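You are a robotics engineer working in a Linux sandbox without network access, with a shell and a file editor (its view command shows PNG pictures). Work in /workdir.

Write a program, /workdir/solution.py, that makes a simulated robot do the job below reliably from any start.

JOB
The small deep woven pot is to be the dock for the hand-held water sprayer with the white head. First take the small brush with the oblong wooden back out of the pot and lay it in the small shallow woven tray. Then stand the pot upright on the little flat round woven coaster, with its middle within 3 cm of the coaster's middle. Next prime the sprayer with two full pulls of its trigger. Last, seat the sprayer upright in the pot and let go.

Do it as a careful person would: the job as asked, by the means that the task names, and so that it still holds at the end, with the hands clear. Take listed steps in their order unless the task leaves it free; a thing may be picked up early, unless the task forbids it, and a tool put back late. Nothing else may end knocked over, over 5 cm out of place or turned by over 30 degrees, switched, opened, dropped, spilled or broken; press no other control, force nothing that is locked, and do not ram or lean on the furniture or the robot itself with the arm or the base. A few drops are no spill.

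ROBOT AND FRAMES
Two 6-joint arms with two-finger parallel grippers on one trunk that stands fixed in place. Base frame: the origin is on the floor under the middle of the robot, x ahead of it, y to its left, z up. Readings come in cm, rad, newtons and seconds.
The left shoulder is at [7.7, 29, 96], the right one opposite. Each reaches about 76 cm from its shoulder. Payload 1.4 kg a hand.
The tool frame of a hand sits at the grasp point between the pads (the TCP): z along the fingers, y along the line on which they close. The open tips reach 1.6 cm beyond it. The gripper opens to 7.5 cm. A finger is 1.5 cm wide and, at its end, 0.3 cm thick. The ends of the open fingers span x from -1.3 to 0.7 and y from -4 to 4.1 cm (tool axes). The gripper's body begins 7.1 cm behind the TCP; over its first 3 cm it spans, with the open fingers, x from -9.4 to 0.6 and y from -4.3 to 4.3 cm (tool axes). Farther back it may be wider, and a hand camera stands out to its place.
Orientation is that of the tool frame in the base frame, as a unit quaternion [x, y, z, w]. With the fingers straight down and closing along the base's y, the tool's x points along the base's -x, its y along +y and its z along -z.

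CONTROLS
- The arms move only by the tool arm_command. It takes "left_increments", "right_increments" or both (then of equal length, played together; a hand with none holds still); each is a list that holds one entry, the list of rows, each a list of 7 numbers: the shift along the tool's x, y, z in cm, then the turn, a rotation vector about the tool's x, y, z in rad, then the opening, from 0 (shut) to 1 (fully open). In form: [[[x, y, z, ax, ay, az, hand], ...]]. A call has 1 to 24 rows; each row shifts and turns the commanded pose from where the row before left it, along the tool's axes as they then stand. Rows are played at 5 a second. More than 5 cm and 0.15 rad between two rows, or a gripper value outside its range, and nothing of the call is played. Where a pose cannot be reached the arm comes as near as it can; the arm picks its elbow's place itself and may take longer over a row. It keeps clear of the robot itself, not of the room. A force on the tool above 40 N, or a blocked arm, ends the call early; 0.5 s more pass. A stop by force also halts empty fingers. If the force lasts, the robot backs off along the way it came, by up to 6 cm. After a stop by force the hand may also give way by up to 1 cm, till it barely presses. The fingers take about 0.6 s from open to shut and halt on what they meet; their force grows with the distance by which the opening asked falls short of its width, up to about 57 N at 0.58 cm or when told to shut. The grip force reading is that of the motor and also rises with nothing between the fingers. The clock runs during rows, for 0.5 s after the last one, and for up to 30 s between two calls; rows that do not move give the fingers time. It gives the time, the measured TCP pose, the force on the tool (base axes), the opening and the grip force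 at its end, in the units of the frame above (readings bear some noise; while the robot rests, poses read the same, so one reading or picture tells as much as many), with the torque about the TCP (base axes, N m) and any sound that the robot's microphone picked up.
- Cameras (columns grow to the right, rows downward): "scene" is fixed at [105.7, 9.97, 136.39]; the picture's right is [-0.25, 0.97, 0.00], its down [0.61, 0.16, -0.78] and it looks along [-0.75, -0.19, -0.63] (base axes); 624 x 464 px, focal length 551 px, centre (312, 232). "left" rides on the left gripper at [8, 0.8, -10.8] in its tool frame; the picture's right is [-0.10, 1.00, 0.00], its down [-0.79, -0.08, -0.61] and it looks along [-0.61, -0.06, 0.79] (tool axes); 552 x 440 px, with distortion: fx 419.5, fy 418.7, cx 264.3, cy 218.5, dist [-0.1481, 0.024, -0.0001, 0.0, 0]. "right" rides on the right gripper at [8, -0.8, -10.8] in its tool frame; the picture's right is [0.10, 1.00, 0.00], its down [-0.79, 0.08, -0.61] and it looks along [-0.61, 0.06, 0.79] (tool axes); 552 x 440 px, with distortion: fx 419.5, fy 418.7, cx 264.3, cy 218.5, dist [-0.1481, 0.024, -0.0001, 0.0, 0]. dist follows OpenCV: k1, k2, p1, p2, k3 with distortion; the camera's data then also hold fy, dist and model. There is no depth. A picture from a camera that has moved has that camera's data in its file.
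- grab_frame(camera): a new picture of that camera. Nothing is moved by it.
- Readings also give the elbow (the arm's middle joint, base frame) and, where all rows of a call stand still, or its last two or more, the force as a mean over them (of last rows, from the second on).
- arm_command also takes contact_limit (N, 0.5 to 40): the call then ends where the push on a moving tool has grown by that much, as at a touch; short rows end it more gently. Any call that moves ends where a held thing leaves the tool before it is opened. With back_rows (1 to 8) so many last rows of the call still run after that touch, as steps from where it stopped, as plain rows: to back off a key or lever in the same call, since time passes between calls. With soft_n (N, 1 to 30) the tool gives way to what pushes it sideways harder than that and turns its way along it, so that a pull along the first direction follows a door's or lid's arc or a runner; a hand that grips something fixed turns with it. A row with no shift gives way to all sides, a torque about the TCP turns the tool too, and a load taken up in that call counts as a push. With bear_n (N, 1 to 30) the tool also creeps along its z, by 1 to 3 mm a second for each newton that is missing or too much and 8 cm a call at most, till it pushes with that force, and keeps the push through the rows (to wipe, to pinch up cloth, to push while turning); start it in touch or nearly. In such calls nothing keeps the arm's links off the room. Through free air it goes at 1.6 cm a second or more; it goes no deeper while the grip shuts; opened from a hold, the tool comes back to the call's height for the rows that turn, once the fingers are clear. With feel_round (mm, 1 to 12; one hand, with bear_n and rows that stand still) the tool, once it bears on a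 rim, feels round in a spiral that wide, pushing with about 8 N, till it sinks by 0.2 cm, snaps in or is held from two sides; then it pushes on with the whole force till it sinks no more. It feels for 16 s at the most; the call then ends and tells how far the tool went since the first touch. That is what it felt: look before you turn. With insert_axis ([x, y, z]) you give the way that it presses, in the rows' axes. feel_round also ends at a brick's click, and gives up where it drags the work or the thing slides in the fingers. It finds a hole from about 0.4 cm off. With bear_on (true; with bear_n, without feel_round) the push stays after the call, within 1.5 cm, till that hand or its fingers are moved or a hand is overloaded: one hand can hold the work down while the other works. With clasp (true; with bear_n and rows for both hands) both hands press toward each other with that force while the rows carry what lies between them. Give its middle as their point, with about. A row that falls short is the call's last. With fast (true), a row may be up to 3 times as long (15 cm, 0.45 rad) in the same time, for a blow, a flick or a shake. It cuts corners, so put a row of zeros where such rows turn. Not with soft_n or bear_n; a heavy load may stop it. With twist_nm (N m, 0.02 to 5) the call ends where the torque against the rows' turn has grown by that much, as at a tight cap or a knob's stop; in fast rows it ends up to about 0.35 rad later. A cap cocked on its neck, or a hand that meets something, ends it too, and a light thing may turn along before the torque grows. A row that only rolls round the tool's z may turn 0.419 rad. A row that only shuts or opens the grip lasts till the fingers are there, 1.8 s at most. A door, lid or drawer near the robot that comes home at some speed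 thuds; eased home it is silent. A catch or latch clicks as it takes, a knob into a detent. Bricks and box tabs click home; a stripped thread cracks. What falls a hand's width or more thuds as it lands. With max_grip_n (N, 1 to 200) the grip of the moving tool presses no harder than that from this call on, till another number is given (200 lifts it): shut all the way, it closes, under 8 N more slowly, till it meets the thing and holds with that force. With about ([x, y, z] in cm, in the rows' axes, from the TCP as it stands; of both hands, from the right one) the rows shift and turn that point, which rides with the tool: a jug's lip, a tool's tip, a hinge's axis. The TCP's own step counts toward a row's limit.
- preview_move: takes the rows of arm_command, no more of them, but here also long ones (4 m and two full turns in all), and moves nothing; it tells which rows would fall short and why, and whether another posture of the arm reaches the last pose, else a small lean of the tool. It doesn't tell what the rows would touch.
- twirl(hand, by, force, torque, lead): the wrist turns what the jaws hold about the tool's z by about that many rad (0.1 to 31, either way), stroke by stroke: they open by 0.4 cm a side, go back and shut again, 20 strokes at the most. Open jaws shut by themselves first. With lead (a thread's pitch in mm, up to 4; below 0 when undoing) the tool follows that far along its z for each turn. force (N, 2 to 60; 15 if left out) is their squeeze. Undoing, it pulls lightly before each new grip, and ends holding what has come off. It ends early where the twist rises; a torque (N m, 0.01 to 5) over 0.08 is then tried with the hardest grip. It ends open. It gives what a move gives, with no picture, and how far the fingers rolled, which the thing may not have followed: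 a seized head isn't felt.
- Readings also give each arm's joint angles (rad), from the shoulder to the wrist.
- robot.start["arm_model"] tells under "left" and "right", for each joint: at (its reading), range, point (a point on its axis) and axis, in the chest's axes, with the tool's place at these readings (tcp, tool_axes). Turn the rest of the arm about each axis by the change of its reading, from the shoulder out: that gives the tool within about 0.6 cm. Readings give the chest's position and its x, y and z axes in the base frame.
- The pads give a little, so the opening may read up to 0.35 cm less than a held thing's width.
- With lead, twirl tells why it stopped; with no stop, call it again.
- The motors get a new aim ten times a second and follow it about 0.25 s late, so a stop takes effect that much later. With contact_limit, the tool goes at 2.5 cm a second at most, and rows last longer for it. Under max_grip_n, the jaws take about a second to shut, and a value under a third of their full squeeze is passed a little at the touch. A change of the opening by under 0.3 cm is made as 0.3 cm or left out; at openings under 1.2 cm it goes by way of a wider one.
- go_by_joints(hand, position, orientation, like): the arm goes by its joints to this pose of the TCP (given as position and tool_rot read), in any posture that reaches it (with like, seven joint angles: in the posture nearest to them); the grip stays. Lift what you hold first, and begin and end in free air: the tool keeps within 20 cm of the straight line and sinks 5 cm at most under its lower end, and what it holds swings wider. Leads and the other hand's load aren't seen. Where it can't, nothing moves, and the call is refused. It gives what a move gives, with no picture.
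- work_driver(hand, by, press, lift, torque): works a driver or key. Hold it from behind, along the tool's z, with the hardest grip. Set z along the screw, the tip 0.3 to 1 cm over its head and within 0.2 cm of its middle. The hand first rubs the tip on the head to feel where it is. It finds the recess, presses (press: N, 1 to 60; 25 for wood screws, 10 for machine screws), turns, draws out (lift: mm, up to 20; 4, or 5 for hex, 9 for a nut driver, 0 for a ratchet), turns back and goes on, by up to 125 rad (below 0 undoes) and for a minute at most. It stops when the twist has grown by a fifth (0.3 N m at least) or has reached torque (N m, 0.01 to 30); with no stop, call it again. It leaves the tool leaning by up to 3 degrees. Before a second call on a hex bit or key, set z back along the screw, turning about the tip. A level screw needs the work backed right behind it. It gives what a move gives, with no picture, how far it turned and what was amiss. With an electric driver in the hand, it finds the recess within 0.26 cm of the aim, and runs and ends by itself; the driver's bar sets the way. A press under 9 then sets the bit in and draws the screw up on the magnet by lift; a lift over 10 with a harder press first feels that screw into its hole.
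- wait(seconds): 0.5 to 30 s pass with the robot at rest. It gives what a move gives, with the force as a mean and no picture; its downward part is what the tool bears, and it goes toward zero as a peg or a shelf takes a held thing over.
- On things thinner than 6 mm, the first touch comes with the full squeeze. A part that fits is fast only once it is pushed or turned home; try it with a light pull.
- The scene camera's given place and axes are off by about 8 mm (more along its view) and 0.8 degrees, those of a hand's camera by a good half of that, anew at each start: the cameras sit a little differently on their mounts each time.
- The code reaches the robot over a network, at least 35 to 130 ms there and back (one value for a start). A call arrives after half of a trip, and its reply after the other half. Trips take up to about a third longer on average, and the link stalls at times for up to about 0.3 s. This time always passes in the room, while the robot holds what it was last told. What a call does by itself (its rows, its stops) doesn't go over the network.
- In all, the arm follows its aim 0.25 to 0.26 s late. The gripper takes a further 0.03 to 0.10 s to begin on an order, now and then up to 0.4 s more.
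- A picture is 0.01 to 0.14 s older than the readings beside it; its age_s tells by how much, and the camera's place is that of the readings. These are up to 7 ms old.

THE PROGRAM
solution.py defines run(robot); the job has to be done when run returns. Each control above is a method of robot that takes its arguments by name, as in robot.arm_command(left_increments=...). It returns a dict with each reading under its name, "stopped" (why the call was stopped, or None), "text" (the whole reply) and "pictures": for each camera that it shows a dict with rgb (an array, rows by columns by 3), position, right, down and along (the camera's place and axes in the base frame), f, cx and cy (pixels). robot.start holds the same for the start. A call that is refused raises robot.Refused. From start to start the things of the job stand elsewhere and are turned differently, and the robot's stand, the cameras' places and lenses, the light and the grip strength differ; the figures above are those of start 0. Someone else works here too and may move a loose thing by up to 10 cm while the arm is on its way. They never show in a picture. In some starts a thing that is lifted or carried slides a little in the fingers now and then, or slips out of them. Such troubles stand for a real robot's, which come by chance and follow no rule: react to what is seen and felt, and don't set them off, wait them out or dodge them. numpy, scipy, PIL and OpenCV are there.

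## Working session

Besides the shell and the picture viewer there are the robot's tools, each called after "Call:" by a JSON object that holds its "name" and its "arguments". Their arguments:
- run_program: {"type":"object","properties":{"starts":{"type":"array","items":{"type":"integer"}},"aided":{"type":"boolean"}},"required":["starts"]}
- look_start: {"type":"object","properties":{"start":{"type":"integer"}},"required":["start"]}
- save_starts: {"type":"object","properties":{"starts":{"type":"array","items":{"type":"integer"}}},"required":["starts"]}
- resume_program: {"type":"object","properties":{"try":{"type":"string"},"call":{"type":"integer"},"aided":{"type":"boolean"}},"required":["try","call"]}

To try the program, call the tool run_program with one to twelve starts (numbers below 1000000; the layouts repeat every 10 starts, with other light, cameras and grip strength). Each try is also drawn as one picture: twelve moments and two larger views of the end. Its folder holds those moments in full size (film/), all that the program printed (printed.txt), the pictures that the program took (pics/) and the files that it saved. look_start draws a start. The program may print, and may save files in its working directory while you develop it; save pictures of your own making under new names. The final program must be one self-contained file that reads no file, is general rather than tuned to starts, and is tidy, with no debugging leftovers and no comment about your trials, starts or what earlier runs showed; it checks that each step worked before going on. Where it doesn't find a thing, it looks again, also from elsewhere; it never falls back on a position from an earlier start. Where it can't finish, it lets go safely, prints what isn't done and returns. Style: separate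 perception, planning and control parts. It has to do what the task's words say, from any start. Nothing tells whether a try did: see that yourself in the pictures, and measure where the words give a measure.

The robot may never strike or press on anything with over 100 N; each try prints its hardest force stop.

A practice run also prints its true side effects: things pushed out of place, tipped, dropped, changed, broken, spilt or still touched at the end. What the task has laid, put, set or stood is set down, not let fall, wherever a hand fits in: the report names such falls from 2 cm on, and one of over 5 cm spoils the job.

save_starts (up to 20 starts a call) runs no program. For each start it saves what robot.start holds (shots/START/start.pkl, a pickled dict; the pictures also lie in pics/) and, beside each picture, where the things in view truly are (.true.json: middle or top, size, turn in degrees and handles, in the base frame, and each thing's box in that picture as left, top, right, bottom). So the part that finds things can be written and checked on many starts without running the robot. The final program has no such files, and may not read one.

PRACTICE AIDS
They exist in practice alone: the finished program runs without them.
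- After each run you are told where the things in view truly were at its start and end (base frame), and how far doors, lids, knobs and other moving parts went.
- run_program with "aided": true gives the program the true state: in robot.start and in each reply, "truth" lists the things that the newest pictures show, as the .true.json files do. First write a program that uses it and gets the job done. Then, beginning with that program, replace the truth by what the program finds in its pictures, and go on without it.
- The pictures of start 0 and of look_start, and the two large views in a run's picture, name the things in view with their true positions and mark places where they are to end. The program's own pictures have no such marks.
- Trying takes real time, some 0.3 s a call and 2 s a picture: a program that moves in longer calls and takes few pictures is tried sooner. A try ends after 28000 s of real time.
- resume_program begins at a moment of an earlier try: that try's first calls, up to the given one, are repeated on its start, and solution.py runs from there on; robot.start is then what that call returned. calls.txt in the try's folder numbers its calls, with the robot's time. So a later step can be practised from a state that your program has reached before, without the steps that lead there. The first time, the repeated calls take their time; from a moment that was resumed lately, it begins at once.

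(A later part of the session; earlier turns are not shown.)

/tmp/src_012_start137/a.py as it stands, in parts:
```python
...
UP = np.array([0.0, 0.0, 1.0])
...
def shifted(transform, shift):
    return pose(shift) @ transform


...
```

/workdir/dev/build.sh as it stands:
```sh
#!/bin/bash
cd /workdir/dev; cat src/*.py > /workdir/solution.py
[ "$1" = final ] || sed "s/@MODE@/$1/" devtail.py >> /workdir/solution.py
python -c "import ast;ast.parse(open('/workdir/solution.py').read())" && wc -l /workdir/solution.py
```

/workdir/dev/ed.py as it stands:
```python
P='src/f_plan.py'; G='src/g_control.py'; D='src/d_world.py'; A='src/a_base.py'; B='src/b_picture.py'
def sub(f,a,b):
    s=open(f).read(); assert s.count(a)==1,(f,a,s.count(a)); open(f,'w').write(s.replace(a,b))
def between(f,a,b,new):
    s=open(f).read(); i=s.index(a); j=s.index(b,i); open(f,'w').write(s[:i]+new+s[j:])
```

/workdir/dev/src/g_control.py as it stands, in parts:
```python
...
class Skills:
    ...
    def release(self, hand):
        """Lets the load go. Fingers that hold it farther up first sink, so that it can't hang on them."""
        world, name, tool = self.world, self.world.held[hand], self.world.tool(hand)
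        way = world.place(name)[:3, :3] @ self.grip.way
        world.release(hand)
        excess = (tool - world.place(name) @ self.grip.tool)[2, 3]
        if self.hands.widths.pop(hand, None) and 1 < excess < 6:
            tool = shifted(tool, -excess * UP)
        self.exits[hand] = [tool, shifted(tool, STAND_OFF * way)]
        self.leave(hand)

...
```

```bash
cd /workdir/dev; python sl.py 016 2>&1 | tail -12; python hz.py 016 2>&1 | tail -50 | cut -c1-200; python rp.py 016_start157 -t -v -r 108,175 2>&1 | tail -90 | cut -c1-220
```

```text
016_start151 
016_start152 14 brush dt 1.5 dz 2.2 o 3.5>3.6 f1 foot 72.4>72.8 tilt 3 
016_start153 
016_start154 
016_start155 
016_start156 
016_start157 107 sprayer dt 2.0 dz 3.2 o 3.6>3.2 f0 foot 72.0>71.9 tilt 5  | 132 sprayer dt 4.1 dz 11.3 o 3.6>1.6 f0 foot 74.1>72.0 tilt 0 LEFT
016_start158 
016_start159 
016_start160 
016_start161 15 brush dt 1.4 dz 2.0 o 3.5>3.6 f0 foot 72.4>74.1 tilt 1 
016_start162 
016_start151 130 calls
016_start152 157 calls 
   88 pot (was held) moved [ 0.6  0.1 -0.6] since 87 tilt 7->0 yaw -101.0->-101.0 hand 7
016_start153 134 calls
016_start154 130 calls
016_start155 130 calls
016_start156 133 calls 
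   26 brush in hand [ 0.  -0.3 -0.1] tilt 0->7 o3.53 foot 76.7
016_start157 176 calls 
   59 pot in hand [ 0.8  0.1 -0. ] tilt 5->4 o0.53 foot 72.4 
   113 sprayer moved [-1.2 -1.5 -0.3] since 112 tilt 9->3 yaw -97.0->-96.0 hand 10 
   114 sprayer moved [-1.7 -2.   0. ] since 113 tilt 3->3 yaw -96.0->-95.0 hand 10 
   115 sprayer moved [-1.8 -2.3  0. ] since 114 tilt 3->3 yaw -95.0->-96.0 hand 10 
   116 stopped in row 4 (right hand): the arm was blocked (hand on something  
   132 stopped in row 5 (right hand): the held thing left the tool; the comma 
   132 sprayer (was held) moved [-0.9 -0.1 -2.1] since 131 tilt 0->0 yaw -89.0->-101.0 hand 19
016_start158 136 calls
016_start159 130 calls
016_start160 131 calls
016_start161 166 calls 
   15 brush (was held) moved [-0.4 -0.3  1.8] since 14 tilt 0->1 yaw -90.0->-90.0 hand 1 
   20 brush (was held) moved [ 0.  -0.4 -0.7] since 19 tilt 10->0 yaw -90.0->-90.0 hand 2
016_start162 130 calls 
   14 brush in hand [0.6 0.2 2.1] tilt 0->0 o3.49 foot 72.4
Trying to seat the sprayer in the pot: the sprayer has slipped
108 r still_holds/set_opening n4 at[63.4 13.1 90.7] m[-0.1  0.1  0.1] 0d o2.19 F[ 2  1 -1]   
109 r set_aside/touch_down n6 at[63.6 13.1 90.6] m[ 0.2 -0.   1.7] 1d o2.17 F[0 0 0]   
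110 r set_aside/touch_down n3 at[63.6 13.1 90.5] m[0.3 0.6 1.8] 4d o2.16 F[ 3  1 -1]   
111 r leave/set_opening n4 at[63.5 13.1 90.3] m[-0.  -0.1 -0.2] 0d o6.46 F[1 1 0]   
112 r release/leave n4 at[63.9 13.5 89.8] m[0.4 0.2 3. ] 4d o6.46 F[-9 -6  6]   
113 r release/leave n4 at[62.3 11.  89.5] m[0.2 0.4 0.7] 4d o6.46 F[6 6 0]   
114 r release/leave n5 at[60.7  9.  89.4] m[0.2 0.4 2.1] 4d o6.46 F[ 6  5 -1]   
115 r release/leave n5 at[58.9  6.6 89.2] m[0.1 0.2 2. ] 3d o6.46 F[4 5 0]   
116 r release/leave n4 at[58.2  6.  89.7] m[0.1 0.5 4. ] 7d o6.46 F[0 1 0] stopped in row 4 (right hand): the arm was blocked (hand on something outside); the commanded pose is now the measured one  
Letting go: the right arm was stopped in row 4 (right hand): the arm was blocked (hand on something outside); the commanded pose is now the measured one
     117s: tra 59/0.98, pot 49/0.82, bru 57/0.95, spr 112/0.90, coa 15/1.00 118l: tra XX 12/0.57, pot XX 0/0.00, bru XX 21/0.53, tra XX 11/0.61, pot XX 0/0.00, bru 31/0.82, spr 125/0.88 119r: spr 32/0.73 || tra(-0.1,-0.3
        right in sprayer: [ 0.7  1.  17.3] az -28 tilt 97 roll -4
120 r reach/go n6 at[56.6 -4.2 86.2] m[-0.1 -0.1 -1.3] 2d o6.46 F[ 4  1 -4]   
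121 r reach/set_opening n2 at[56.6 -4.2 86.2] m[ 0. -0. -0.] 0d o6.46 F[ 4  1 -2]   
122 r reach/settle n2 at[56.8 -3.7 87.4] m[-0.2 -0.3 -0.6] 1d o6.46 F[ 1 -1 -2]   
     123s: tra 30/0.94, pot 49/0.82, bru 29/0.72, spr 126/0.94, coa 16/1.00 124r: spr 37/0.84 || tra(-0.1,-0.2) pot(0.1,-0.5) bru(0.0,-0.2,-2d) spr(0.1,0.3,-6d)
        right in sprayer: [-9.   2.  14.5] az -10 tilt 90 roll 0
125 r reach/settle n4 at[58.1 -0.6 87.8] m[0.1 0.1 1.7] 2d o6.46 F[-5 -2  2]   
     126r: spr 38/0.95 || spr(0.1,0.4,-6d)
        right in sprayer: [-5.9  1.1 14.8] az -10 tilt 90 roll 0
127 r reach/settle n2 at[59.   1.8 87.9] m[0.2 0.  0.1] 0d o6.46 F[-8 -3  4]   
     128r: spr 39/1.00 || spr(0.1,0.4,-6d)
        right in sprayer: [-3.5  0.4 14.9] az -10 tilt 90 roll -0
129 r reach/settle n5 at[59.5  4.9 87.9] m[-0.  0.  0.] 1d o6.46 F[-2 -1  0]   
130 r pick/set_opening n2 at[59.6  5.  87.6] m[ 0.   0.  -0.3] 1d o3.61 F[-4 -2  2]   
131 r pick/take_weight n6 at[59.4  4.9 90. ] m[-0.4 -0.2 -3.9] 5d o3.61 F[ 6  2 -7]   
132 r pick/settle n5 at[59.8  5.1 99. ] m[-0.   0.1  2.9] 5d o1.63 F[ 8  3 -1] stopped in row 5 (right hand): the held thing left the tool; the commanded pose is now the measured one  
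Trying to seat the sprayer in the pot: the sprayer has slipped
133 r still_holds/set_opening n4 at[59.8  5.1 98.9] m[ 0. -0. -0.] 0d o0.00 F[1 1 0]   
134 r leave/set_opening n4 at[59.8  5.  98.9] m[ 0. -0.  0.] 0d o6.50 F[1 0 0]   
135 r release/leave n4 at[59.3  3.3 98.5] m[ 0.1  0.2 -0.9] 1d o6.50 F[ 7  3 -2]   
136 r release/leave n3 at[58.7  0.7 98.6] m[ 0.1 -0.   0. ] 0d o6.50 F[ 6  2 -2]   
137 r release/leave n3 at[57.9 -1.8 98.5] m[-0.   0.1  0. ] 0d o6.50 F[ 8  3 -2]   
138 r release/leave n2 at[57.4 -3.7 98.3] m[-0.  -0.1 -0.1] 0d o6.50 F[ 7  2 -3]   
     139s: tra 50/1.00, pot 49/0.82, bru 56/0.93, spr 125/0.92, coa 16/1.00 140l: tra XX 12/0.63, pot XX 0/0.00, bru 36/0.95, spr 162/0.98 141r:  || tra(-0.1,-0.2) pot(0.1,-0.5) bru(0.0,-0.1,-2d) spr(0.0,-0.5,-1d) JUMP s
142 l watch/go n3 at[30.6 34.3 97. ] m[-0.2 -0.1 -0.2] 1d o7.50 F[-3 -2 -3]   
143 r reach/go n5 at[55.  -4.3 88. ] m[ 0.3 -0.1  1.5] 2d o6.50 F[ 0 -1  2]   
144 r reach/set_opening n2 at[55.  -4.3 88. ] m[-0.  0. -0.] 0d o6.50 F[1 0 2]   
     145s: tra 36/1.00, pot 49/0.82, bru 51/0.85, spr 128/0.93, coa 15/1.00 146r: spr 38/0.95 || tra(-0.1,-0.2) pot(0.1,-0.5) bru(0.0,-0.1,-2d) spr(0.1,-0.2,-2d)
        right in sprayer: [-9.6  1.5 15.2] az -9 tilt 90 roll -1
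147 r reach/settle n3 at[56.2 -0.6 87.7] m[-0.3 -0.1 -0.2] 0d o6.50 F[-6 -3  4]   
     148r: spr 39/0.97 || spr(0.1,-0.2,-2d)
        right in sprayer: [-5.9  1.  14.8] az -10 tilt 90 roll 1
149 r reach/settle n2 at[57.2  1.6 87.9] m[ 0.  -0.1  0.1] 0d o6.50 F[-5 -2  2]   
     150r: spr 36/0.92 || spr(0.1,-0.1,-2d)
        right in sprayer: [-3.6  0.6 14.9] az -10 tilt 90 roll -0
151 r reach/settle n5 at[58.4  4.6 87.8] m[ 0. -0. -0.] 1d o6.50 F[-7 -3  4]   
152 r pick/set_opening n2 at[58.5  4.7 87.7] m[ 0.   0.1 -0.1] 0d o3.63 F[-2 -1  2]   
153 r pick/take_weight n6 at[58.4  4.6 89.8] m[-0.3 -0.2 -4.4] 6d o3.63 F[ 4  2 -5]   
154 r pick/settle n5 at[58.3  4.6 95.4] m[-0.6 -0.3 -0.8] 1d o3.63 F[-1  0 -4]   
155 r move/put n6 at[61.7  3.1 96.5] m[-0.2  0.3  2. ] 2d o3.63 F[-3  0 -2]   
156 r move/put n5 at[65.6  1.5 96.2] m[-0.1  0.   0. ] 0d o3.63 F[-12  -3  -2]   
157 r move/put n5 at[70.  -0.3 96.6] m[0.2 0.1 0.4] 0d o3.63 F[ 6  2 -2]   
     158s: tra 60/1.00, pot 37/0.79, bru 47/0.78, spr 87/0.94, coa 15/1.00 159r: spr 15/0.94 160l: tra 20/0.69, pot XX 10/0.20, bru XX 23/0.56, spr 126/0.95 || tra(-0.0,-0.2) pot(0.2,-0.5) bru(0.0,-0.2,-2d) spr*(-0.0,-0.
        right in sprayer: [-0.2  0.1 14.7] az -10 tilt 90 roll -1
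161 r move/put n9 at[69.8 -0.4 89.1] m[ 0.2 -0.1 -0.7] 2d o3.63 F[-3 -1  0]   
162 r move/put n1 at[70.2 -0.3 89.1] m[ 0.2 -0.   0.4] 1d o3.63 F[ 2  1 -2]   
163 r put/touch_down n2 at[70.2 -0.3 88.8] m[0.1 0.  0.4] 0d o3.63 F[-8 -2  2]   
164 r put/touch_down n2 at[70.2 -0.2 88.9] m[0.1 0.1 0.7] 1d o3.63 F[-8 -2  2]   
165 r put/touch_down n3 at[70.2 -0.3 88.8] m[0.7 0.2 2. ] 5d o3.63 F[ 5  2 -1]   
166 r leave/set_opening n4 at[70.2 -0.3 88.8] m[-0.  0.  0.] 0d o6.53 F[-2  0  1]   
167 r release/leave n4 at[69.  -1.7 88.6] m[ 0.   0.1 -1. ] 1d o6.53 F[ 6  2 -3]   
168 r release/leave n3 at[67.  -3.7 88.5] m[-0.  -0.1 -0.1] 0d o6.53 F[ 5  2 -3]   
169 r release/leave n3 at[65.2 -5.6 88.5] m[0.1 0.1 0. ] 0d o6.53 F[ 6  2 -3]   
170 r release/leave n2 at[63.9 -7.  88.4] m[-0. -0.  0.] 0d o6.53 F[ 5  1 -3]   
     171r: spr 40/0.87 || spr(0.4,-0.4,1d)
        right in sprayer: [-9.6  3.  14.6] az -13 tilt 92 roll -2
     172s: tra 28/0.97, pot 36/0.78, bru 24/0.83, spr 116/0.95, coa 16/1.00 || tra(-0.0,-0.2) pot(0.2,-0.5) bru(-0.0,-0.1,-2d) spr(0.2,-0.4,1d)
173 r watch/go n18 at[ 54.9 -26.9  95.2] m[ 0.1 -0.1  0.4] 1d o6.53 F[ 7 -1  0]   
174 r watch/go n14 at[ 30.5 -34.   96.8] m[ 0.1 -0.2  0.2] 1d o6.53 F[4 0 3]   
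     175s: tra 60/1.00, pot 36/0.78, bru 58/0.97, spr 116/0.96, coa 15/1.00 || tra(-0.0,-0.2) pot(0.3,-0.5) bru(0.0,-0.1,-2d) spr(0.1,-0.4,1d)
The job is done.
```

```bash
cd /workdir/dev; python - <<'E'
from ed import *
sub(G,"tool = shifted(tool, -excess * UP)","tool = shifted(tool, -excess / 3 * UP)")
sub(G,"Fingers that hold it farther up first sink, so that it can't hang on them.","Fingers that hold it farther up first sink a little, so that it can't hang on them.")
E
./build.sh pot
```

```text
1545 /workdir/solution.py
```

Call:
{"name": "run_program", "arguments": {"starts": [163,164,165,166,167,168,169,170,171,172], "aided": true}}

```text
start 163: the program ran to its end; ended at 204 s after 151 calls; force stops 0; side effects: none; picture: runs/017_start163/film.png
truly, at the start (base frame, cm): small bristle brush middle [48.0, -9.0, 74.1], turned -90.0 degrees; small woven tray middle [50.3, -29.3, 73.1], turned -66.0 degrees; woven pot middle [48.0, -9.0, 75.0], turned -90.0 degrees; woven coaster middle [69.9, -5.9, 72.2], turned -134.0 degrees; trigger of the sprayer middle [61.0, 10.9, 89.1], turned to -0.0 degrees (shut 0.0, open 20.0); water sprayer middle [61.0, 7.0, 79.8], turned -90.0 degrees; woven pot top [48.0, -9.0, 72.3], turned -90.0 degrees; spray head of the water sprayer middle [61.0, 8.7, 83.1], turned -90.0 degrees
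truly, at the end (base frame, cm): small bristle brush middle [50.7, -29.3, 74.1], turned -140.0 degrees; small woven tray middle [50.3, -29.3, 73.1], turned -66.0 degrees; woven pot middle [71.1, -5.7, 75.3], turned -115.0 degrees; woven coaster middle [69.9, -5.9, 72.2], turned -134.0 degrees; trigger of the sprayer middle [74.4, -1.7, 89.9], turned to -0.0 degrees (shut 0.0, open 20.0); water sprayer middle [72.6, -5.2, 80.6], turned -117.0 degrees; peeled vine middle [35.6, 47.5, 72.1]; whole vine middle [50.1, 41.3, 72.4]; whole vine middle [51.2, 42.0, 72.4]; lid middle [51.0, -59.0, 83.9], turned -90.0 degrees; whole vine middle [51.2, 50.9, 72.4]; wood varnish tin middle [51.0, -59.0, 77.8], turned -90.0 degrees; long whole vine middle [35.3, 67.5, 72.2]; paint brush middle [67.0, -47.0, 72.8], turned 85.0 degrees
truly, parts that move: trigger of the sprayer turns from 0 (shut) to 20 (open) degrees: -0 at the start, -0 to 20 on the way, -0 at the end
[made pot slip at call 51 ]
Trying to stand the pot on the coaster: the pot has slipped
The job is done.

start 164: the program ran to its end; ended at 217 s after 150 calls; force stops 0; side effects: none; picture: runs/017_start164/film.png
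truly, at the start (base frame, cm): small bristle brush middle [47.0, -10.2, 74.1], turned -90.0 degrees; small woven tray middle [39.5, -27.1, 73.1], turned 92.0 degrees; woven pot middle [47.0, -10.2, 75.0], turned -90.0 degrees; woven coaster middle [71.1, -15.9, 72.2], turned 167.0 degrees; trigger of the sprayer middle [60.0, 9.7, 89.1], turned to -0.0 degrees (shut 0.0, open 20.0); water sprayer middle [60.0, 5.8, 79.8], turned -90.0 degrees; woven pot top [47.0, -10.2, 72.3], turned -90.0 degrees; spray head of the water sprayer middle [60.0, 7.5, 83.1], turned -90.0 degrees; lid middle [46.0, -49.0, 83.9], turned -90.0 degrees
truly, at the end (base frame, cm): small bristle brush middle [39.3, -27.4, 74.1], turned -142.0 degrees; small woven tray middle [39.6, -27.1, 73.1], turned 92.0 degrees; woven pot middle [71.6, -16.1, 75.3], turned -75.0 degrees; woven coaster middle [71.1, -15.9, 72.2], turned 166.0 degrees; trigger of the sprayer middle [75.1, -13.6, 89.9], turned to -0.0 degrees (shut 0.0, open 20.0); water sprayer middle [72.6, -16.7, 80.6], turned -129.0 degrees; lid middle [46.0, -49.0, 83.9], turned -90.0 degrees; wood varnish tin middle [46.0, -49.0, 77.8], turned -90.0 degrees; whole vine middle [45.1, 51.3, 72.4]; peeled vine middle [30.6, 57.5, 72.1]; whole vine middle [46.2, 52.0, 72.4]; whole vine middle [46.2, 60.9, 72.4]; whole vine middle [36.3, 66.3, 72.4]
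truly, parts that move: trigger of the sprayer turns from 0 (shut) to 20 (open) degrees: -0 at the start, -0 to 20 on the way, -0 at the end
[made pot slip at call 51 ]
Trying to stand the pot on the coaster: the pot has slipped
The job is done.

start 165: the program ran to its end; ended at 197 s after 151 calls; force stops 0; side effects: none; picture: runs/017_start165/film.png
truly, at the start (base frame, cm): small bristle brush middle [47.0, 16.5, 74.1], turned -90.0 degrees; small woven tray middle [43.3, -13.7, 73.1], turned -148.0 degrees; woven pot middle [47.0, 16.5, 75.0], turned -90.0 degrees; woven coaster middle [68.6, 13.4, 72.2], turned -164.0 degrees; trigger of the sprayer middle [60.0, 36.4, 89.1], turned to -0.0 degrees (shut 0.0, open 20.0); water sprayer middle [60.0, 32.5, 79.8], turned -90.0 degrees; woven pot top [47.0, 16.5, 72.3], turned -90.0 degrees; lid middle [46.0, -49.0, 83.9], turned -90.0 degrees; wood varnish tin middle [46.0, -49.0, 77.8], turned -90.0 degrees; paint brush middle [66.0, -21.5, 72.8], turned 85.0 degrees; spray head of the water sprayer middle [60.0, 34.2, 83.1], turned -90.0 degrees; whole vine middle [45.1, 51.3, 72.4]; whole vine middle [46.2, 52.0, 72.4]; peeled vine middle [30.6, 57.6, 72.1]
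truly, at the end (base frame, cm): small bristle brush middle [43.4, -14.1, 74.1], turned -71.0 degrees; small woven tray middle [43.3, -13.7, 73.1], turned -147.0 degrees; woven pot middle [69.1, 13.4, 75.3], turned -115.0 degrees; woven coaster middle [68.6, 13.4, 72.2], turned -164.0 degrees; trigger of the sprayer middle [72.9, 15.5, 89.9], turned to -0.0 degrees (shut 0.0, open 20.0); water sprayer middle [70.1, 12.7, 80.6], turned -134.0 degrees; whole vine middle [45.1, 51.3, 72.4]; peeled vine middle [30.6, 57.6, 72.1]; whole vine middle [46.2, 52.0, 72.4]; whole vine middle [46.1, 60.9, 72.4]; whole vine middle [36.3, 66.3, 72.4]
truly, parts that move: trigger of the sprayer turns from 0 (shut) to 20 (open) degrees: -0 at the start, -0 to 20 on the way, -0 at the end
[made pot slip at call 51 ]
Trying to stand the pot on the coaster: the pot has slipped
The job is done.

start 166: the program ran to its end; ended at 227 s after 157 calls; force stops 0; side effects: none; picture: runs/017_start166/film.png
truly, at the start (base frame, cm): small bristle brush middle [54.6, -9.0, 74.1], turned -90.0 degrees; small woven tray middle [59.3, -30.2, 73.1], turned -170.0 degrees; woven pot middle [54.6, -9.0, 75.0], turned -90.0 degrees; woven coaster middle [74.1, -5.2, 72.2], turned -151.0 degrees; trigger of the sprayer middle [67.6, 10.9, 89.1], turned to -0.0 degrees (shut 0.0, open 20.0); water sprayer middle [67.6, 7.0, 79.8], turned -90.0 degrees; woven pot top [54.6, -9.0, 72.3], turned -90.0 degrees; spray head of the water sprayer middle [67.6, 8.7, 83.1], turned -90.0 degrees
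truly, at the end (base frame, cm): small bristle brush middle [59.8, -30.3, 74.1], turned -150.0 degrees; small woven tray middle [59.3, -30.2, 73.1], turned -170.0 degrees; woven pot middle [73.7, -3.9, 75.3], turned -120.0 degrees; woven coaster middle [74.1, -5.2, 72.2], turned -151.0 degrees; trigger of the sprayer middle [75.9, 0.0, 89.9], turned to -0.0 degrees (shut 0.0, open 20.0); water sprayer middle [74.5, -3.7, 80.6], turned -110.0 degrees; peeled vine middle [30.6, 47.5, 72.1]; whole vine middle [45.1, 41.3, 72.4]; whole vine middle [46.2, 42.0, 72.4]; lid middle [46.0, -59.0, 83.9], turned -90.0 degrees; whole vine middle [46.2, 50.9, 72.4]; whole vine middle [36.3, 56.3, 72.4]; wood varnish tin middle [46.0, -59.0, 77.8], turned -90.0 degrees; whole vine middle [40.0, 66.3, 72.7]; long whole vine middle [30.3, 67.5, 72.2]
truly, parts that move: trigger of the sprayer turns from 0 (shut) to 20 (open) degrees: -0 at the start, -0 to 20 on the way, -0 at the end
[made pot slip at call 54 ]
Trying to stand the pot on the coaster: the pot has slipped
The job is done.

start 167: the program ran to its end; ended at 242 s after 160 calls; force stops 0; side effects: none; picture: runs/017_start167/film.png
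truly, at the start (base frame, cm): small bristle brush middle [52.0, -3.9, 74.1], turned -90.0 degrees; small woven tray middle [44.3, -23.5, 73.1], turned 112.0 degrees; woven pot middle [52.0, -3.9, 75.0], turned -90.0 degrees; woven coaster middle [72.4, 0.2, 72.2], turned -28.0 degrees; trigger of the sprayer middle [65.0, 16.0, 89.1], turned to -0.0 degrees (shut 0.0, open 20.0); water sprayer middle [65.0, 12.1, 79.8], turned -90.0 degrees; woven pot top [52.0, -3.9, 72.3], turned -90.0 degrees; spray head of the water sprayer middle [65.0, 13.8, 83.1], turned -90.0 degrees
truly, at the end (base frame, cm): small bristle brush middle [44.5, -23.3, 74.1], turned -129.0 degrees; small woven tray middle [44.3, -23.5, 73.1], turned 112.0 degrees; woven pot middle [72.7, 0.2, 75.3], turned -91.0 degrees; trigger of the sprayer middle [75.0, 3.9, 89.9], turned to -0.0 degrees (shut 0.0, open 20.0); water sprayer middle [73.9, 0.1, 80.6], turned -106.0 degrees; whole vine middle [50.1, 41.3, 72.4]; whole vine middle [51.2, 42.0, 72.4]; lid middle [51.0, -59.0, 83.9], turned -90.0 degrees; whole vine middle [41.3, 56.3, 72.4]; whole vine middle [51.2, 50.9, 72.4]; wood varnish tin middle [51.0, -59.0, 77.8], turned -90.0 degrees; long whole vine middle [35.3, 67.5, 72.2]; whole vine middle [45.0, 66.3, 72.7]
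truly, parts that move: trigger of the sprayer turns from 0 (shut) to 20 (open) degrees: -0 at the start, -0 to 20 on the way, -0 at the end
[made pot slip at call 55 ]
Trying to stand the pot on the coaster: the pot has slipped
The job is done.

start 168: the program ran to its end; ended at 190 s after 133 calls; force stops 0; side effects: none; picture: runs/017_start168/film.png
truly, at the start (base frame, cm): small bristle brush middle [47.0, 1.9, 74.1], turned -90.0 degrees; small woven tray middle [43.6, -22.7, 73.1], turned -8.0 degrees; woven pot middle [47.0, 1.9, 75.0], turned -90.0 degrees; woven coaster middle [66.3, 2.2, 72.2], turned -152.0 degrees; trigger of the sprayer middle [60.0, 21.8, 89.1], turned to -0.0 degrees (shut 0.0, open 20.0); water sprayer middle [60.0, 17.9, 79.8], turned -90.0 degrees; woven pot top [47.0, 1.9, 72.3], turned -90.0 degrees; spray head of the water sprayer middle [60.0, 19.6, 83.1], turned -90.0 degrees
truly, at the end (base frame, cm): small bristle brush middle [43.8, -22.8, 74.1], turned -119.0 degrees; small woven tray middle [43.6, -22.7, 73.1], turned -8.0 degrees; woven pot middle [66.7, 2.0, 75.3], turned -97.0 degrees; trigger of the sprayer middle [69.3, 6.3, 89.9], turned to -0.0 degrees (shut 0.0, open 20.0); water sprayer middle [68.1, 2.6, 80.6], turned -108.0 degrees; lid middle [46.0, -54.0, 83.9], turned -90.0 degrees; peeled vine middle [30.6, 52.5, 72.1]; whole vine middle [45.1, 46.3, 72.4]; wood varnish tin middle [46.0, -54.0, 77.8], turned -90.0 degrees; whole vine middle [46.2, 47.0, 72.4]; whole vine middle [46.2, 55.9, 72.4]; paint brush middle [66.0, -36.1, 72.8], turned 85.0 degrees
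truly, parts that move: trigger of the sprayer turns from 0 (shut) to 20 (open) degrees: -0 at the start, -0 to 20 on the way, -0 at the end
The job is done.

start 169: the program ran to its end; ended at 213 s after 152 calls; force stops 0; side effects: none; picture: runs/017_start169/film.png
truly, at the start (base frame, cm): small bristle brush middle [47.0, -0.6, 74.1], turned -90.0 degrees; small woven tray middle [46.9, -31.9, 73.1], turned -36.0 degrees; woven pot middle [47.0, -0.6, 75.0], turned -90.0 degrees; woven coaster middle [64.7, -1.4, 72.2], turned 11.0 degrees; trigger of the sprayer middle [60.0, 19.3, 89.1], turned to -0.0 degrees (shut 0.0, open 20.0); water sprayer middle [60.0, 15.4, 79.8], turned -90.0 degrees; woven pot top [47.0, -0.6, 72.3], turned -90.0 degrees; spray head of the water sprayer middle [60.0, 17.1, 83.1], turned -90.0 degrees
truly, at the end (base frame, cm): small bristle brush middle [47.1, -32.0, 74.1], turned -139.0 degrees; small woven tray middle [46.9, -31.9, 73.1], turned -36.0 degrees; woven pot middle [64.4, -0.8, 75.3], turned -113.0 degrees; trigger of the sprayer middle [67.0, 2.9, 89.9], turned to -0.0 degrees (shut 0.0, open 20.0); water sprayer middle [65.6, -0.8, 80.6], turned -111.0 degrees; peeled vine middle [30.6, 47.5, 72.1]; whole vine middle [45.1, 41.3, 72.4]; whole vine middle [46.2, 42.0, 72.4]; lid middle [46.0, -59.0, 83.9], turned -90.0 degrees; whole vine middle [36.3, 56.3, 72.4]; whole vine middle [46.2, 50.9, 72.4]; wood varnish tin middle [46.0, -59.0, 77.8], turned -90.0 degrees; whole vine middle [40.0, 66.3, 72.7]; long whole vine middle [30.3, 67.5, 72.2]; paint brush middle [66.0, -38.6, 72.8], turned 85.0 degrees
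truly, parts that move: trigger of the sprayer turns from 0 (shut) to 20 (open) degrees: -0 at the start, -0 to 20 on the way, -0 at the end
[made pot slip at call 51 ]
Trying to stand the pot on the coaster: the pot has slipped
The job is done.

start 170: the program ran to its end; ended at 208 s after 155 calls; force stops 0; side effects: none; picture: runs/017_start170/film.png
truly, at the start (base frame, cm): small bristle brush middle [39.2, -4.0, 74.1], turned -90.0 degrees; small woven tray middle [37.7, -23.3, 73.1], turned -164.0 degrees; woven pot middle [39.2, -4.0, 75.0], turned -90.0 degrees; woven coaster middle [63.7, -3.6, 72.2], turned 13.0 degrees; trigger of the sprayer middle [52.2, 15.9, 89.1], turned to -0.0 degrees (shut 0.0, open 20.0); water sprayer middle [52.2, 12.0, 79.8], turned -90.0 degrees; woven pot top [39.2, -4.0, 72.3], turned -90.0 degrees; spray head of the water sprayer middle [52.2, 13.7, 83.1], turned -90.0 degrees
truly, at the end (base frame, cm): small bristle brush middle [37.7, -23.0, 74.1], turned -120.0 degrees; small woven tray middle [37.7, -23.3, 73.1], turned -164.0 degrees; woven pot middle [64.1, -3.0, 75.3], turned -105.0 degrees; woven coaster middle [63.7, -3.6, 72.2], turned 13.0 degrees; trigger of the sprayer middle [67.3, 0.3, 89.9], turned to -0.0 degrees (shut 0.0, open 20.0); water sprayer middle [65.5, -3.2, 80.6], turned -118.0 degrees; lid middle [46.0, -54.0, 83.9], turned -90.0 degrees; peeled vine middle [30.6, 52.6, 72.1]; whole vine middle [45.1, 46.3, 72.4]; whole vine middle [46.2, 47.0, 72.4]; wood varnish tin middle [46.0, -54.0, 77.8], turned -90.0 degrees; whole vine middle [46.1, 55.9, 72.4]; whole vine middle [36.3, 61.3, 72.4]; paint brush middle [58.2, -42.0, 72.8], turned 85.0 degrees
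truly, parts that move: trigger of the sprayer turns from 0 (shut) to 20 (open) degrees: -0 at the start, -0 to 20 on the way, -0 at the end
[made pot slip at call 52 ]
Trying to stand the pot on the coaster: the pot has slipped
The job is done.

start 171: the program ran to its end; ended at 227 s after 165 calls; force stops 0; side effects: none; picture: runs/017_start171/film.png
truly, at the start (base frame, cm): small bristle brush middle [38.1, 1.0, 74.1], turned -90.0 degrees; small woven tray middle [38.0, -25.3, 73.1], turned -1.0 degrees; woven pot middle [38.1, 1.0, 75.0], turned -90.0 degrees; woven coaster middle [61.7, 1.9, 72.2], turned -115.0 degrees; trigger of the sprayer middle [51.1, 20.9, 89.1], turned to -0.0 degrees (shut 0.0, open 20.0); water sprayer middle [51.1, 17.0, 79.8], turned -90.0 degrees; woven pot top [38.1, 1.0, 72.3], turned -90.0 degrees; spray head of the water sprayer middle [51.1, 18.7, 83.1], turned -90.0 degrees
truly, at the end (base frame, cm): small bristle brush middle [38.6, -25.0, 74.1], turned -139.0 degrees; small woven tray middle [38.0, -25.3, 73.1], turned 0.0 degrees; woven pot middle [61.8, 2.2, 75.3], turned -114.0 degrees; woven coaster middle [61.7, 1.9, 72.2], turned -115.0 degrees; trigger of the sprayer middle [64.2, 5.5, 89.9], turned to -0.0 degrees (shut 0.0, open 20.0); water sprayer middle [62.3, 2.0, 80.6], turned -118.0 degrees; lid middle [46.0, -49.0, 83.9], turned -90.0 degrees; wood varnish tin middle [46.0, -49.0, 77.8], turned -90.0 degrees; whole vine middle [45.1, 51.3, 72.4]; whole vine middle [46.2, 52.0, 72.4]; peeled vine middle [30.6, 57.6, 72.1]; paint brush middle [57.1, -37.0, 72.8], turned 85.0 degrees; spray head of the water sprayer middle [63.2, 3.5, 83.9], turned -118.0 degrees
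truly, parts that move: trigger of the sprayer turns from 0 (shut) to 20 (open) degrees: -0 at the start, -0 to 20 on the way, -0 at the end
[made pot slip at call 51 ]
Trying to stand the pot on the coaster: the pot has slipped
Trying to stand the pot on the coaster: the pot is not where it was
The job is done.

start 172: the program ran to its end; ended at 233 s after 170 calls; force stops 0; side effects: none; picture: runs/017_start172/film.png
truly, at the start (base frame, cm): small bristle brush middle [47.0, -11.8, 74.1], turned -90.0 degrees; small woven tray middle [45.0, -32.4, 73.1], turned 90.0 degrees; woven pot middle [47.0, -11.8, 75.0], turned -90.0 degrees; woven coaster middle [67.9, -13.2, 72.2], turned -130.0 degrees; trigger of the sprayer middle [60.0, 8.1, 89.1], turned to -0.0 degrees (shut 0.0, open 20.0); water sprayer middle [60.0, 4.2, 79.8], turned -90.0 degrees; woven pot top [47.0, -11.8, 72.3], turned -90.0 degrees; spray head of the water sprayer middle [60.0, 5.9, 83.1], turned -90.0 degrees; lid middle [46.0, -49.0, 83.9], turned -90.0 degrees; wood varnish tin middle [46.0, -49.0, 77.8], turned -90.0 degrees
truly, at the end (base frame, cm): small bristle brush middle [45.1, -32.3, 74.1], turned -141.0 degrees; small woven tray middle [45.0, -32.4, 73.1], turned 90.0 degrees; woven pot middle [68.2, -12.7, 75.3], turned -115.0 degrees; woven coaster middle [67.9, -13.2, 72.2], turned -130.0 degrees; trigger of the sprayer middle [71.3, -8.8, 89.9], turned to -0.0 degrees (shut 0.0, open 20.0); water sprayer middle [69.5, -12.3, 80.6], turned -119.0 degrees; lid middle [46.0, -49.0, 83.9], turned -90.0 degrees; wood varnish tin middle [46.0, -49.0, 77.8], turned -90.0 degrees; whole vine middle [45.1, 51.3, 72.4]; peeled vine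 middle [30.6, 57.5, 72.1]; whole vine middle [46.2, 52.0, 72.4]; whole vine middle [46.2, 60.9, 72.4]; whole vine middle [36.3, 66.3, 72.4]; paint brush middle [66.0, -49.8, 72.8], turned 85.0 degrees
truly, parts that move: trigger of the sprayer turns from 0 (shut) to 20 (open) degrees: -0 at the start, -0 to 20 on the way, -0 at the end
[made pot slip at call 51 ]
Trying to stand the pot on the coaster: the pot has slipped
Trying to stand the pot on the coaster: the pot is not where it was
The job is done.
```

```bash
cd /workdir/dev; python sl.py 017 2>&1 | tail -12; python hz.py 017 2>&1 | tail -50 | cut -c1-200; python rp.py 017_start171 -t -v -r 49,80 2>&1 | tail -50 | cut -c1-330
```

```text
017_start163 
017_start164 
017_start165 
017_start166 
017_start167 
017_start168 
017_start169 
017_start170 
017_start171 
017_start172 
017_start163 152 calls 
   51 pot (was held) moved [ 1.3  0.7 -2.3] since 50 tilt 5->0 yaw -100.0->-100.0 hand 11
017_start164 151 calls 
   51 pot (was held) moved [ 2.5 -0.5 -2.4] since 50 tilt 4->0 yaw -80.0->-77.0 hand 6
017_start165 152 calls 
   49 pot in hand [ 0.7 -0.   0.6] tilt 0->3 o0.46 foot 73.0 
   51 pot (was held) moved [ 1.  -0.3 -1.7] since 50 tilt 3->0 yaw -103.0->-103.0 hand 8
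017_start166 158 calls 
   54 pot (was held) moved [ 2.1  0.4 -2.4] since 53 tilt 5->0 yaw -83.0->-82.0 hand 8 
   90 pot (was held) moved [ 0.1  1.6 -0.4] since 89 tilt 5->0 yaw -113.0->-114.0 hand 8
017_start167 161 calls 
   55 pot (was held) moved [ 5.   1.8 -2. ] since 54 tilt 7->3 yaw -84.0->-73.0 hand 7
017_start168 134 calls
017_start169 153 calls 
   51 pot (was held) moved [ 0.2 -0.2 -1.8] since 50 tilt 5->0 yaw -97.0->-96.0 hand 10
017_start170 156 calls 
   52 pot (was held) moved [ 3.3  0.5 -2.5] since 51 tilt 4->0 yaw -103.0->-100.0 hand 9
017_start171 166 calls 
   65 pot moved [-1.1 -5.6  0. ] since 62 tilt 0->0 yaw -94.0->-95.0 hand 10
017_start172 171 calls 
   70 pot moved [ 4. -5.  0.] since 67 tilt 0->0 yaw -100.0->-100.0 hand 9 
   74 pot moved [ 0.8 -0.9  0. ] since 70 tilt 0->0 yaw -100.0->-100.0 hand 12
 49 l reach/settle n5 at[32.3 -2.4 78.4] m[-0. -0. -0.] 0d o4.39 F[-1  4  2]   
 50 l pick/set_opening n2 at[32.7 -2.7 78.7] m[ 0.4 -0.3  0.3] 1d o0.37 F[-2  3  2]   
[made pot slip at call 51 ]
 51 l pick/take_weight n4 at[32.6 -2.6 81.1] m[-0.3  0.3 -1. ] 1d o0.92 F[ 0  2 -3]   
Trying to stand the pot on the coaster: the pot has slipped
 52 l still_holds/set_opening n4 at[32.6 -2.6 81.2] m[0.1 0.  0.1] 0d o0.00 F[-1  0 -3]   
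 53 l leave/set_opening n4 at[32.6 -2.6 81.2] m[-0. -0.  0.] 0d o4.37 F[ 0 -1 -2]   
 54 l release/leave n3 at[32.5 -1.7 82.8] m[ 0.3 -0.5  0.3] 1d o4.37 F[ 2 -3 -3]   
 55 l release/leave n4 at[32.2 -0.7 85.9] m[-0.  -0.   0.1] 0d o4.37 F[ 2 -3 -1]   
 56 l release/leave n4 at[31.7  0.9 88. ] m[-0.3  0.4 -0.5] 1d o4.37 F[ 0 -1 -2]   
 57 l release/leave n2 at[31.7  1.  89.3] m[ 0.  -0.1  0.1] 0d o4.37 F[ 0 -1 -2]   
     58s: tra 60/1.00, coa 60/1.00, bru 59/0.98, spr 111/0.97, pot 56/0.93 59l: tra 47/0.92, bru 57/1.00, pot 26/0.96 60r: tra 25/1.00, coa XX 18/0.36, bru 41/1.00, spr 73/0.90, pot XX 20/0.36 || tra(0.6,0.2) pot(0.2,-0.1) coa(0.1,0.3) bru(0.5,0.5,1d) spr(-0.2,0.3,1d)
        left in pot: [-6.6  2.1 16. ] az -75 tilt 35 roll 0
 61 l reach/go n4 at[31.5 -1.  86.4] m[0.1 0.1 0.8] 1d o4.37 F[0 2 3]   
 62 l reach/set_opening n2 at[31.5 -1.  86.4] m[ 0.1 -0.1  0. ] 0d o4.37 F[0 0 2]   
     63s: tra 60/1.00, pot 58/0.97, coa 60/1.00, bru 59/0.98, spr 111/0.97 64l: tra 39/0.93, pot 33/1.00, bru 23/0.68 || tra(0.6,0.2) pot(0.3,-0.1) coa(0.1,0.3) bru(0.5,0.5,1d) spr(-0.2,0.3,1d)
        left in pot: [-6.6  0.2 13.1] az -60 tilt 34 roll 0
 65 l reach/settle n3 at[32.2 -2.8 83.6] m[-0.3  0.4 -0.3] 1d o4.37 F[-2  4  0]   
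     66l: tra XX 23/0.55, pot XX 0/0.00, bru 23/0.74 || bru(0.5,0.5,1d)
     67s: tra 60/1.00, pot XX 0/0.00, coa 60/1.00, bru 59/0.98, spr 111/0.97, pot 56/0.97 68l: tra XX 23/0.55, pot XX 0/0.00, bru 22/0.71, pot 26/0.76 || tra(0.6,0.2) pot(0.4,-0.1) JUMP pot 5.7 coa(0.1,0.3) bru(0.5,0.4,1d) spr(-0.2,0.3,1d)
        left in pot: [-4.8  4.2 10.2] az -60 tilt 35 roll 0
Trying to stand the pot on the coaster: the pot is not where it was
 69 l let_go/leave n4 at[31.6 -1.8 85.7] m[ 0.4 -0.6 -0.2] 1d o4.37 F[ 2 -3 -2]   
 70 l let_go/leave n1 at[31.4 -1.4 86.4] m[-0.1  0.1 -0.2] 1d o4.37 F[ 4 -5 -2]   
     71s: tra 59/0.98, pot 59/0.98, coa 60/1.00, bru 59/0.98, spr 111/0.97 || tra(0.6,0.2) pot(0.4,-0.1) coa(0.1,0.2) bru(0.5,0.4,1d) spr(-0.2,0.2,1d)
 72 l watch/go n18 at[35.7 26.4 93.4] m[-0.2  0.1 -0.2] 1d o4.37 F[ 1  0 -2]   
 73 l watch/go n8 at[30.7 33.9 97.2] m[ 0.1 -0.1 -0. ] 1d o4.37 F[ 2  0 -2]   
 74 r reach/go n18 at[ 37.5 -18.8  85.4] m[0.2 0.3 0.7] 1d o6.03 F[2 2 2]   
 75 r reach/go n5 at[ 36.7 -12.9  84.1] m[-0.1 -0.2  0.1] 0d o6.03 F[3 0 1]   
 76 r reach/set_opening n2 at[ 36.7 -12.9  84. ] m[-0.  0. -0.] 0d o4.44 F[ 0 -1  1]   
     77s: tra 59/0.98, pot 58/0.97, coa 60/1.00, bru 58/0.97, spr 112/0.98 78r: pot 31/0.94, coa 29/0.60, spr 73/0.83 || tra(0.6,0.2) pot(0.5,0.0) coa(0.1,0.3) bru(0.6,0.4,1d) spr(-0.2,0.2,1d)
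        right in pot: [-1.2 -7.4 12.9] az 30 tilt 45 roll 0
 79 r reach/settle n3 at[ 38.8 -11.6  80.8] m[-0.5 -0.3 -0.3] 1d o4.44 F[-2 -1  2]   
     80r: pot 24/1.00, coa 27/0.75, spr 30/0.68 || pot(0.5,0.0) coa(0.1,0.3) spr(-0.1,0.3,1d)
        right in pot: [ 0.9 -6.2  9.7] az 30 tilt 45 roll 0
```

```bash
cd /workdir/dev; ./build.sh move
```

```text
1545 /workdir/solution.py
```

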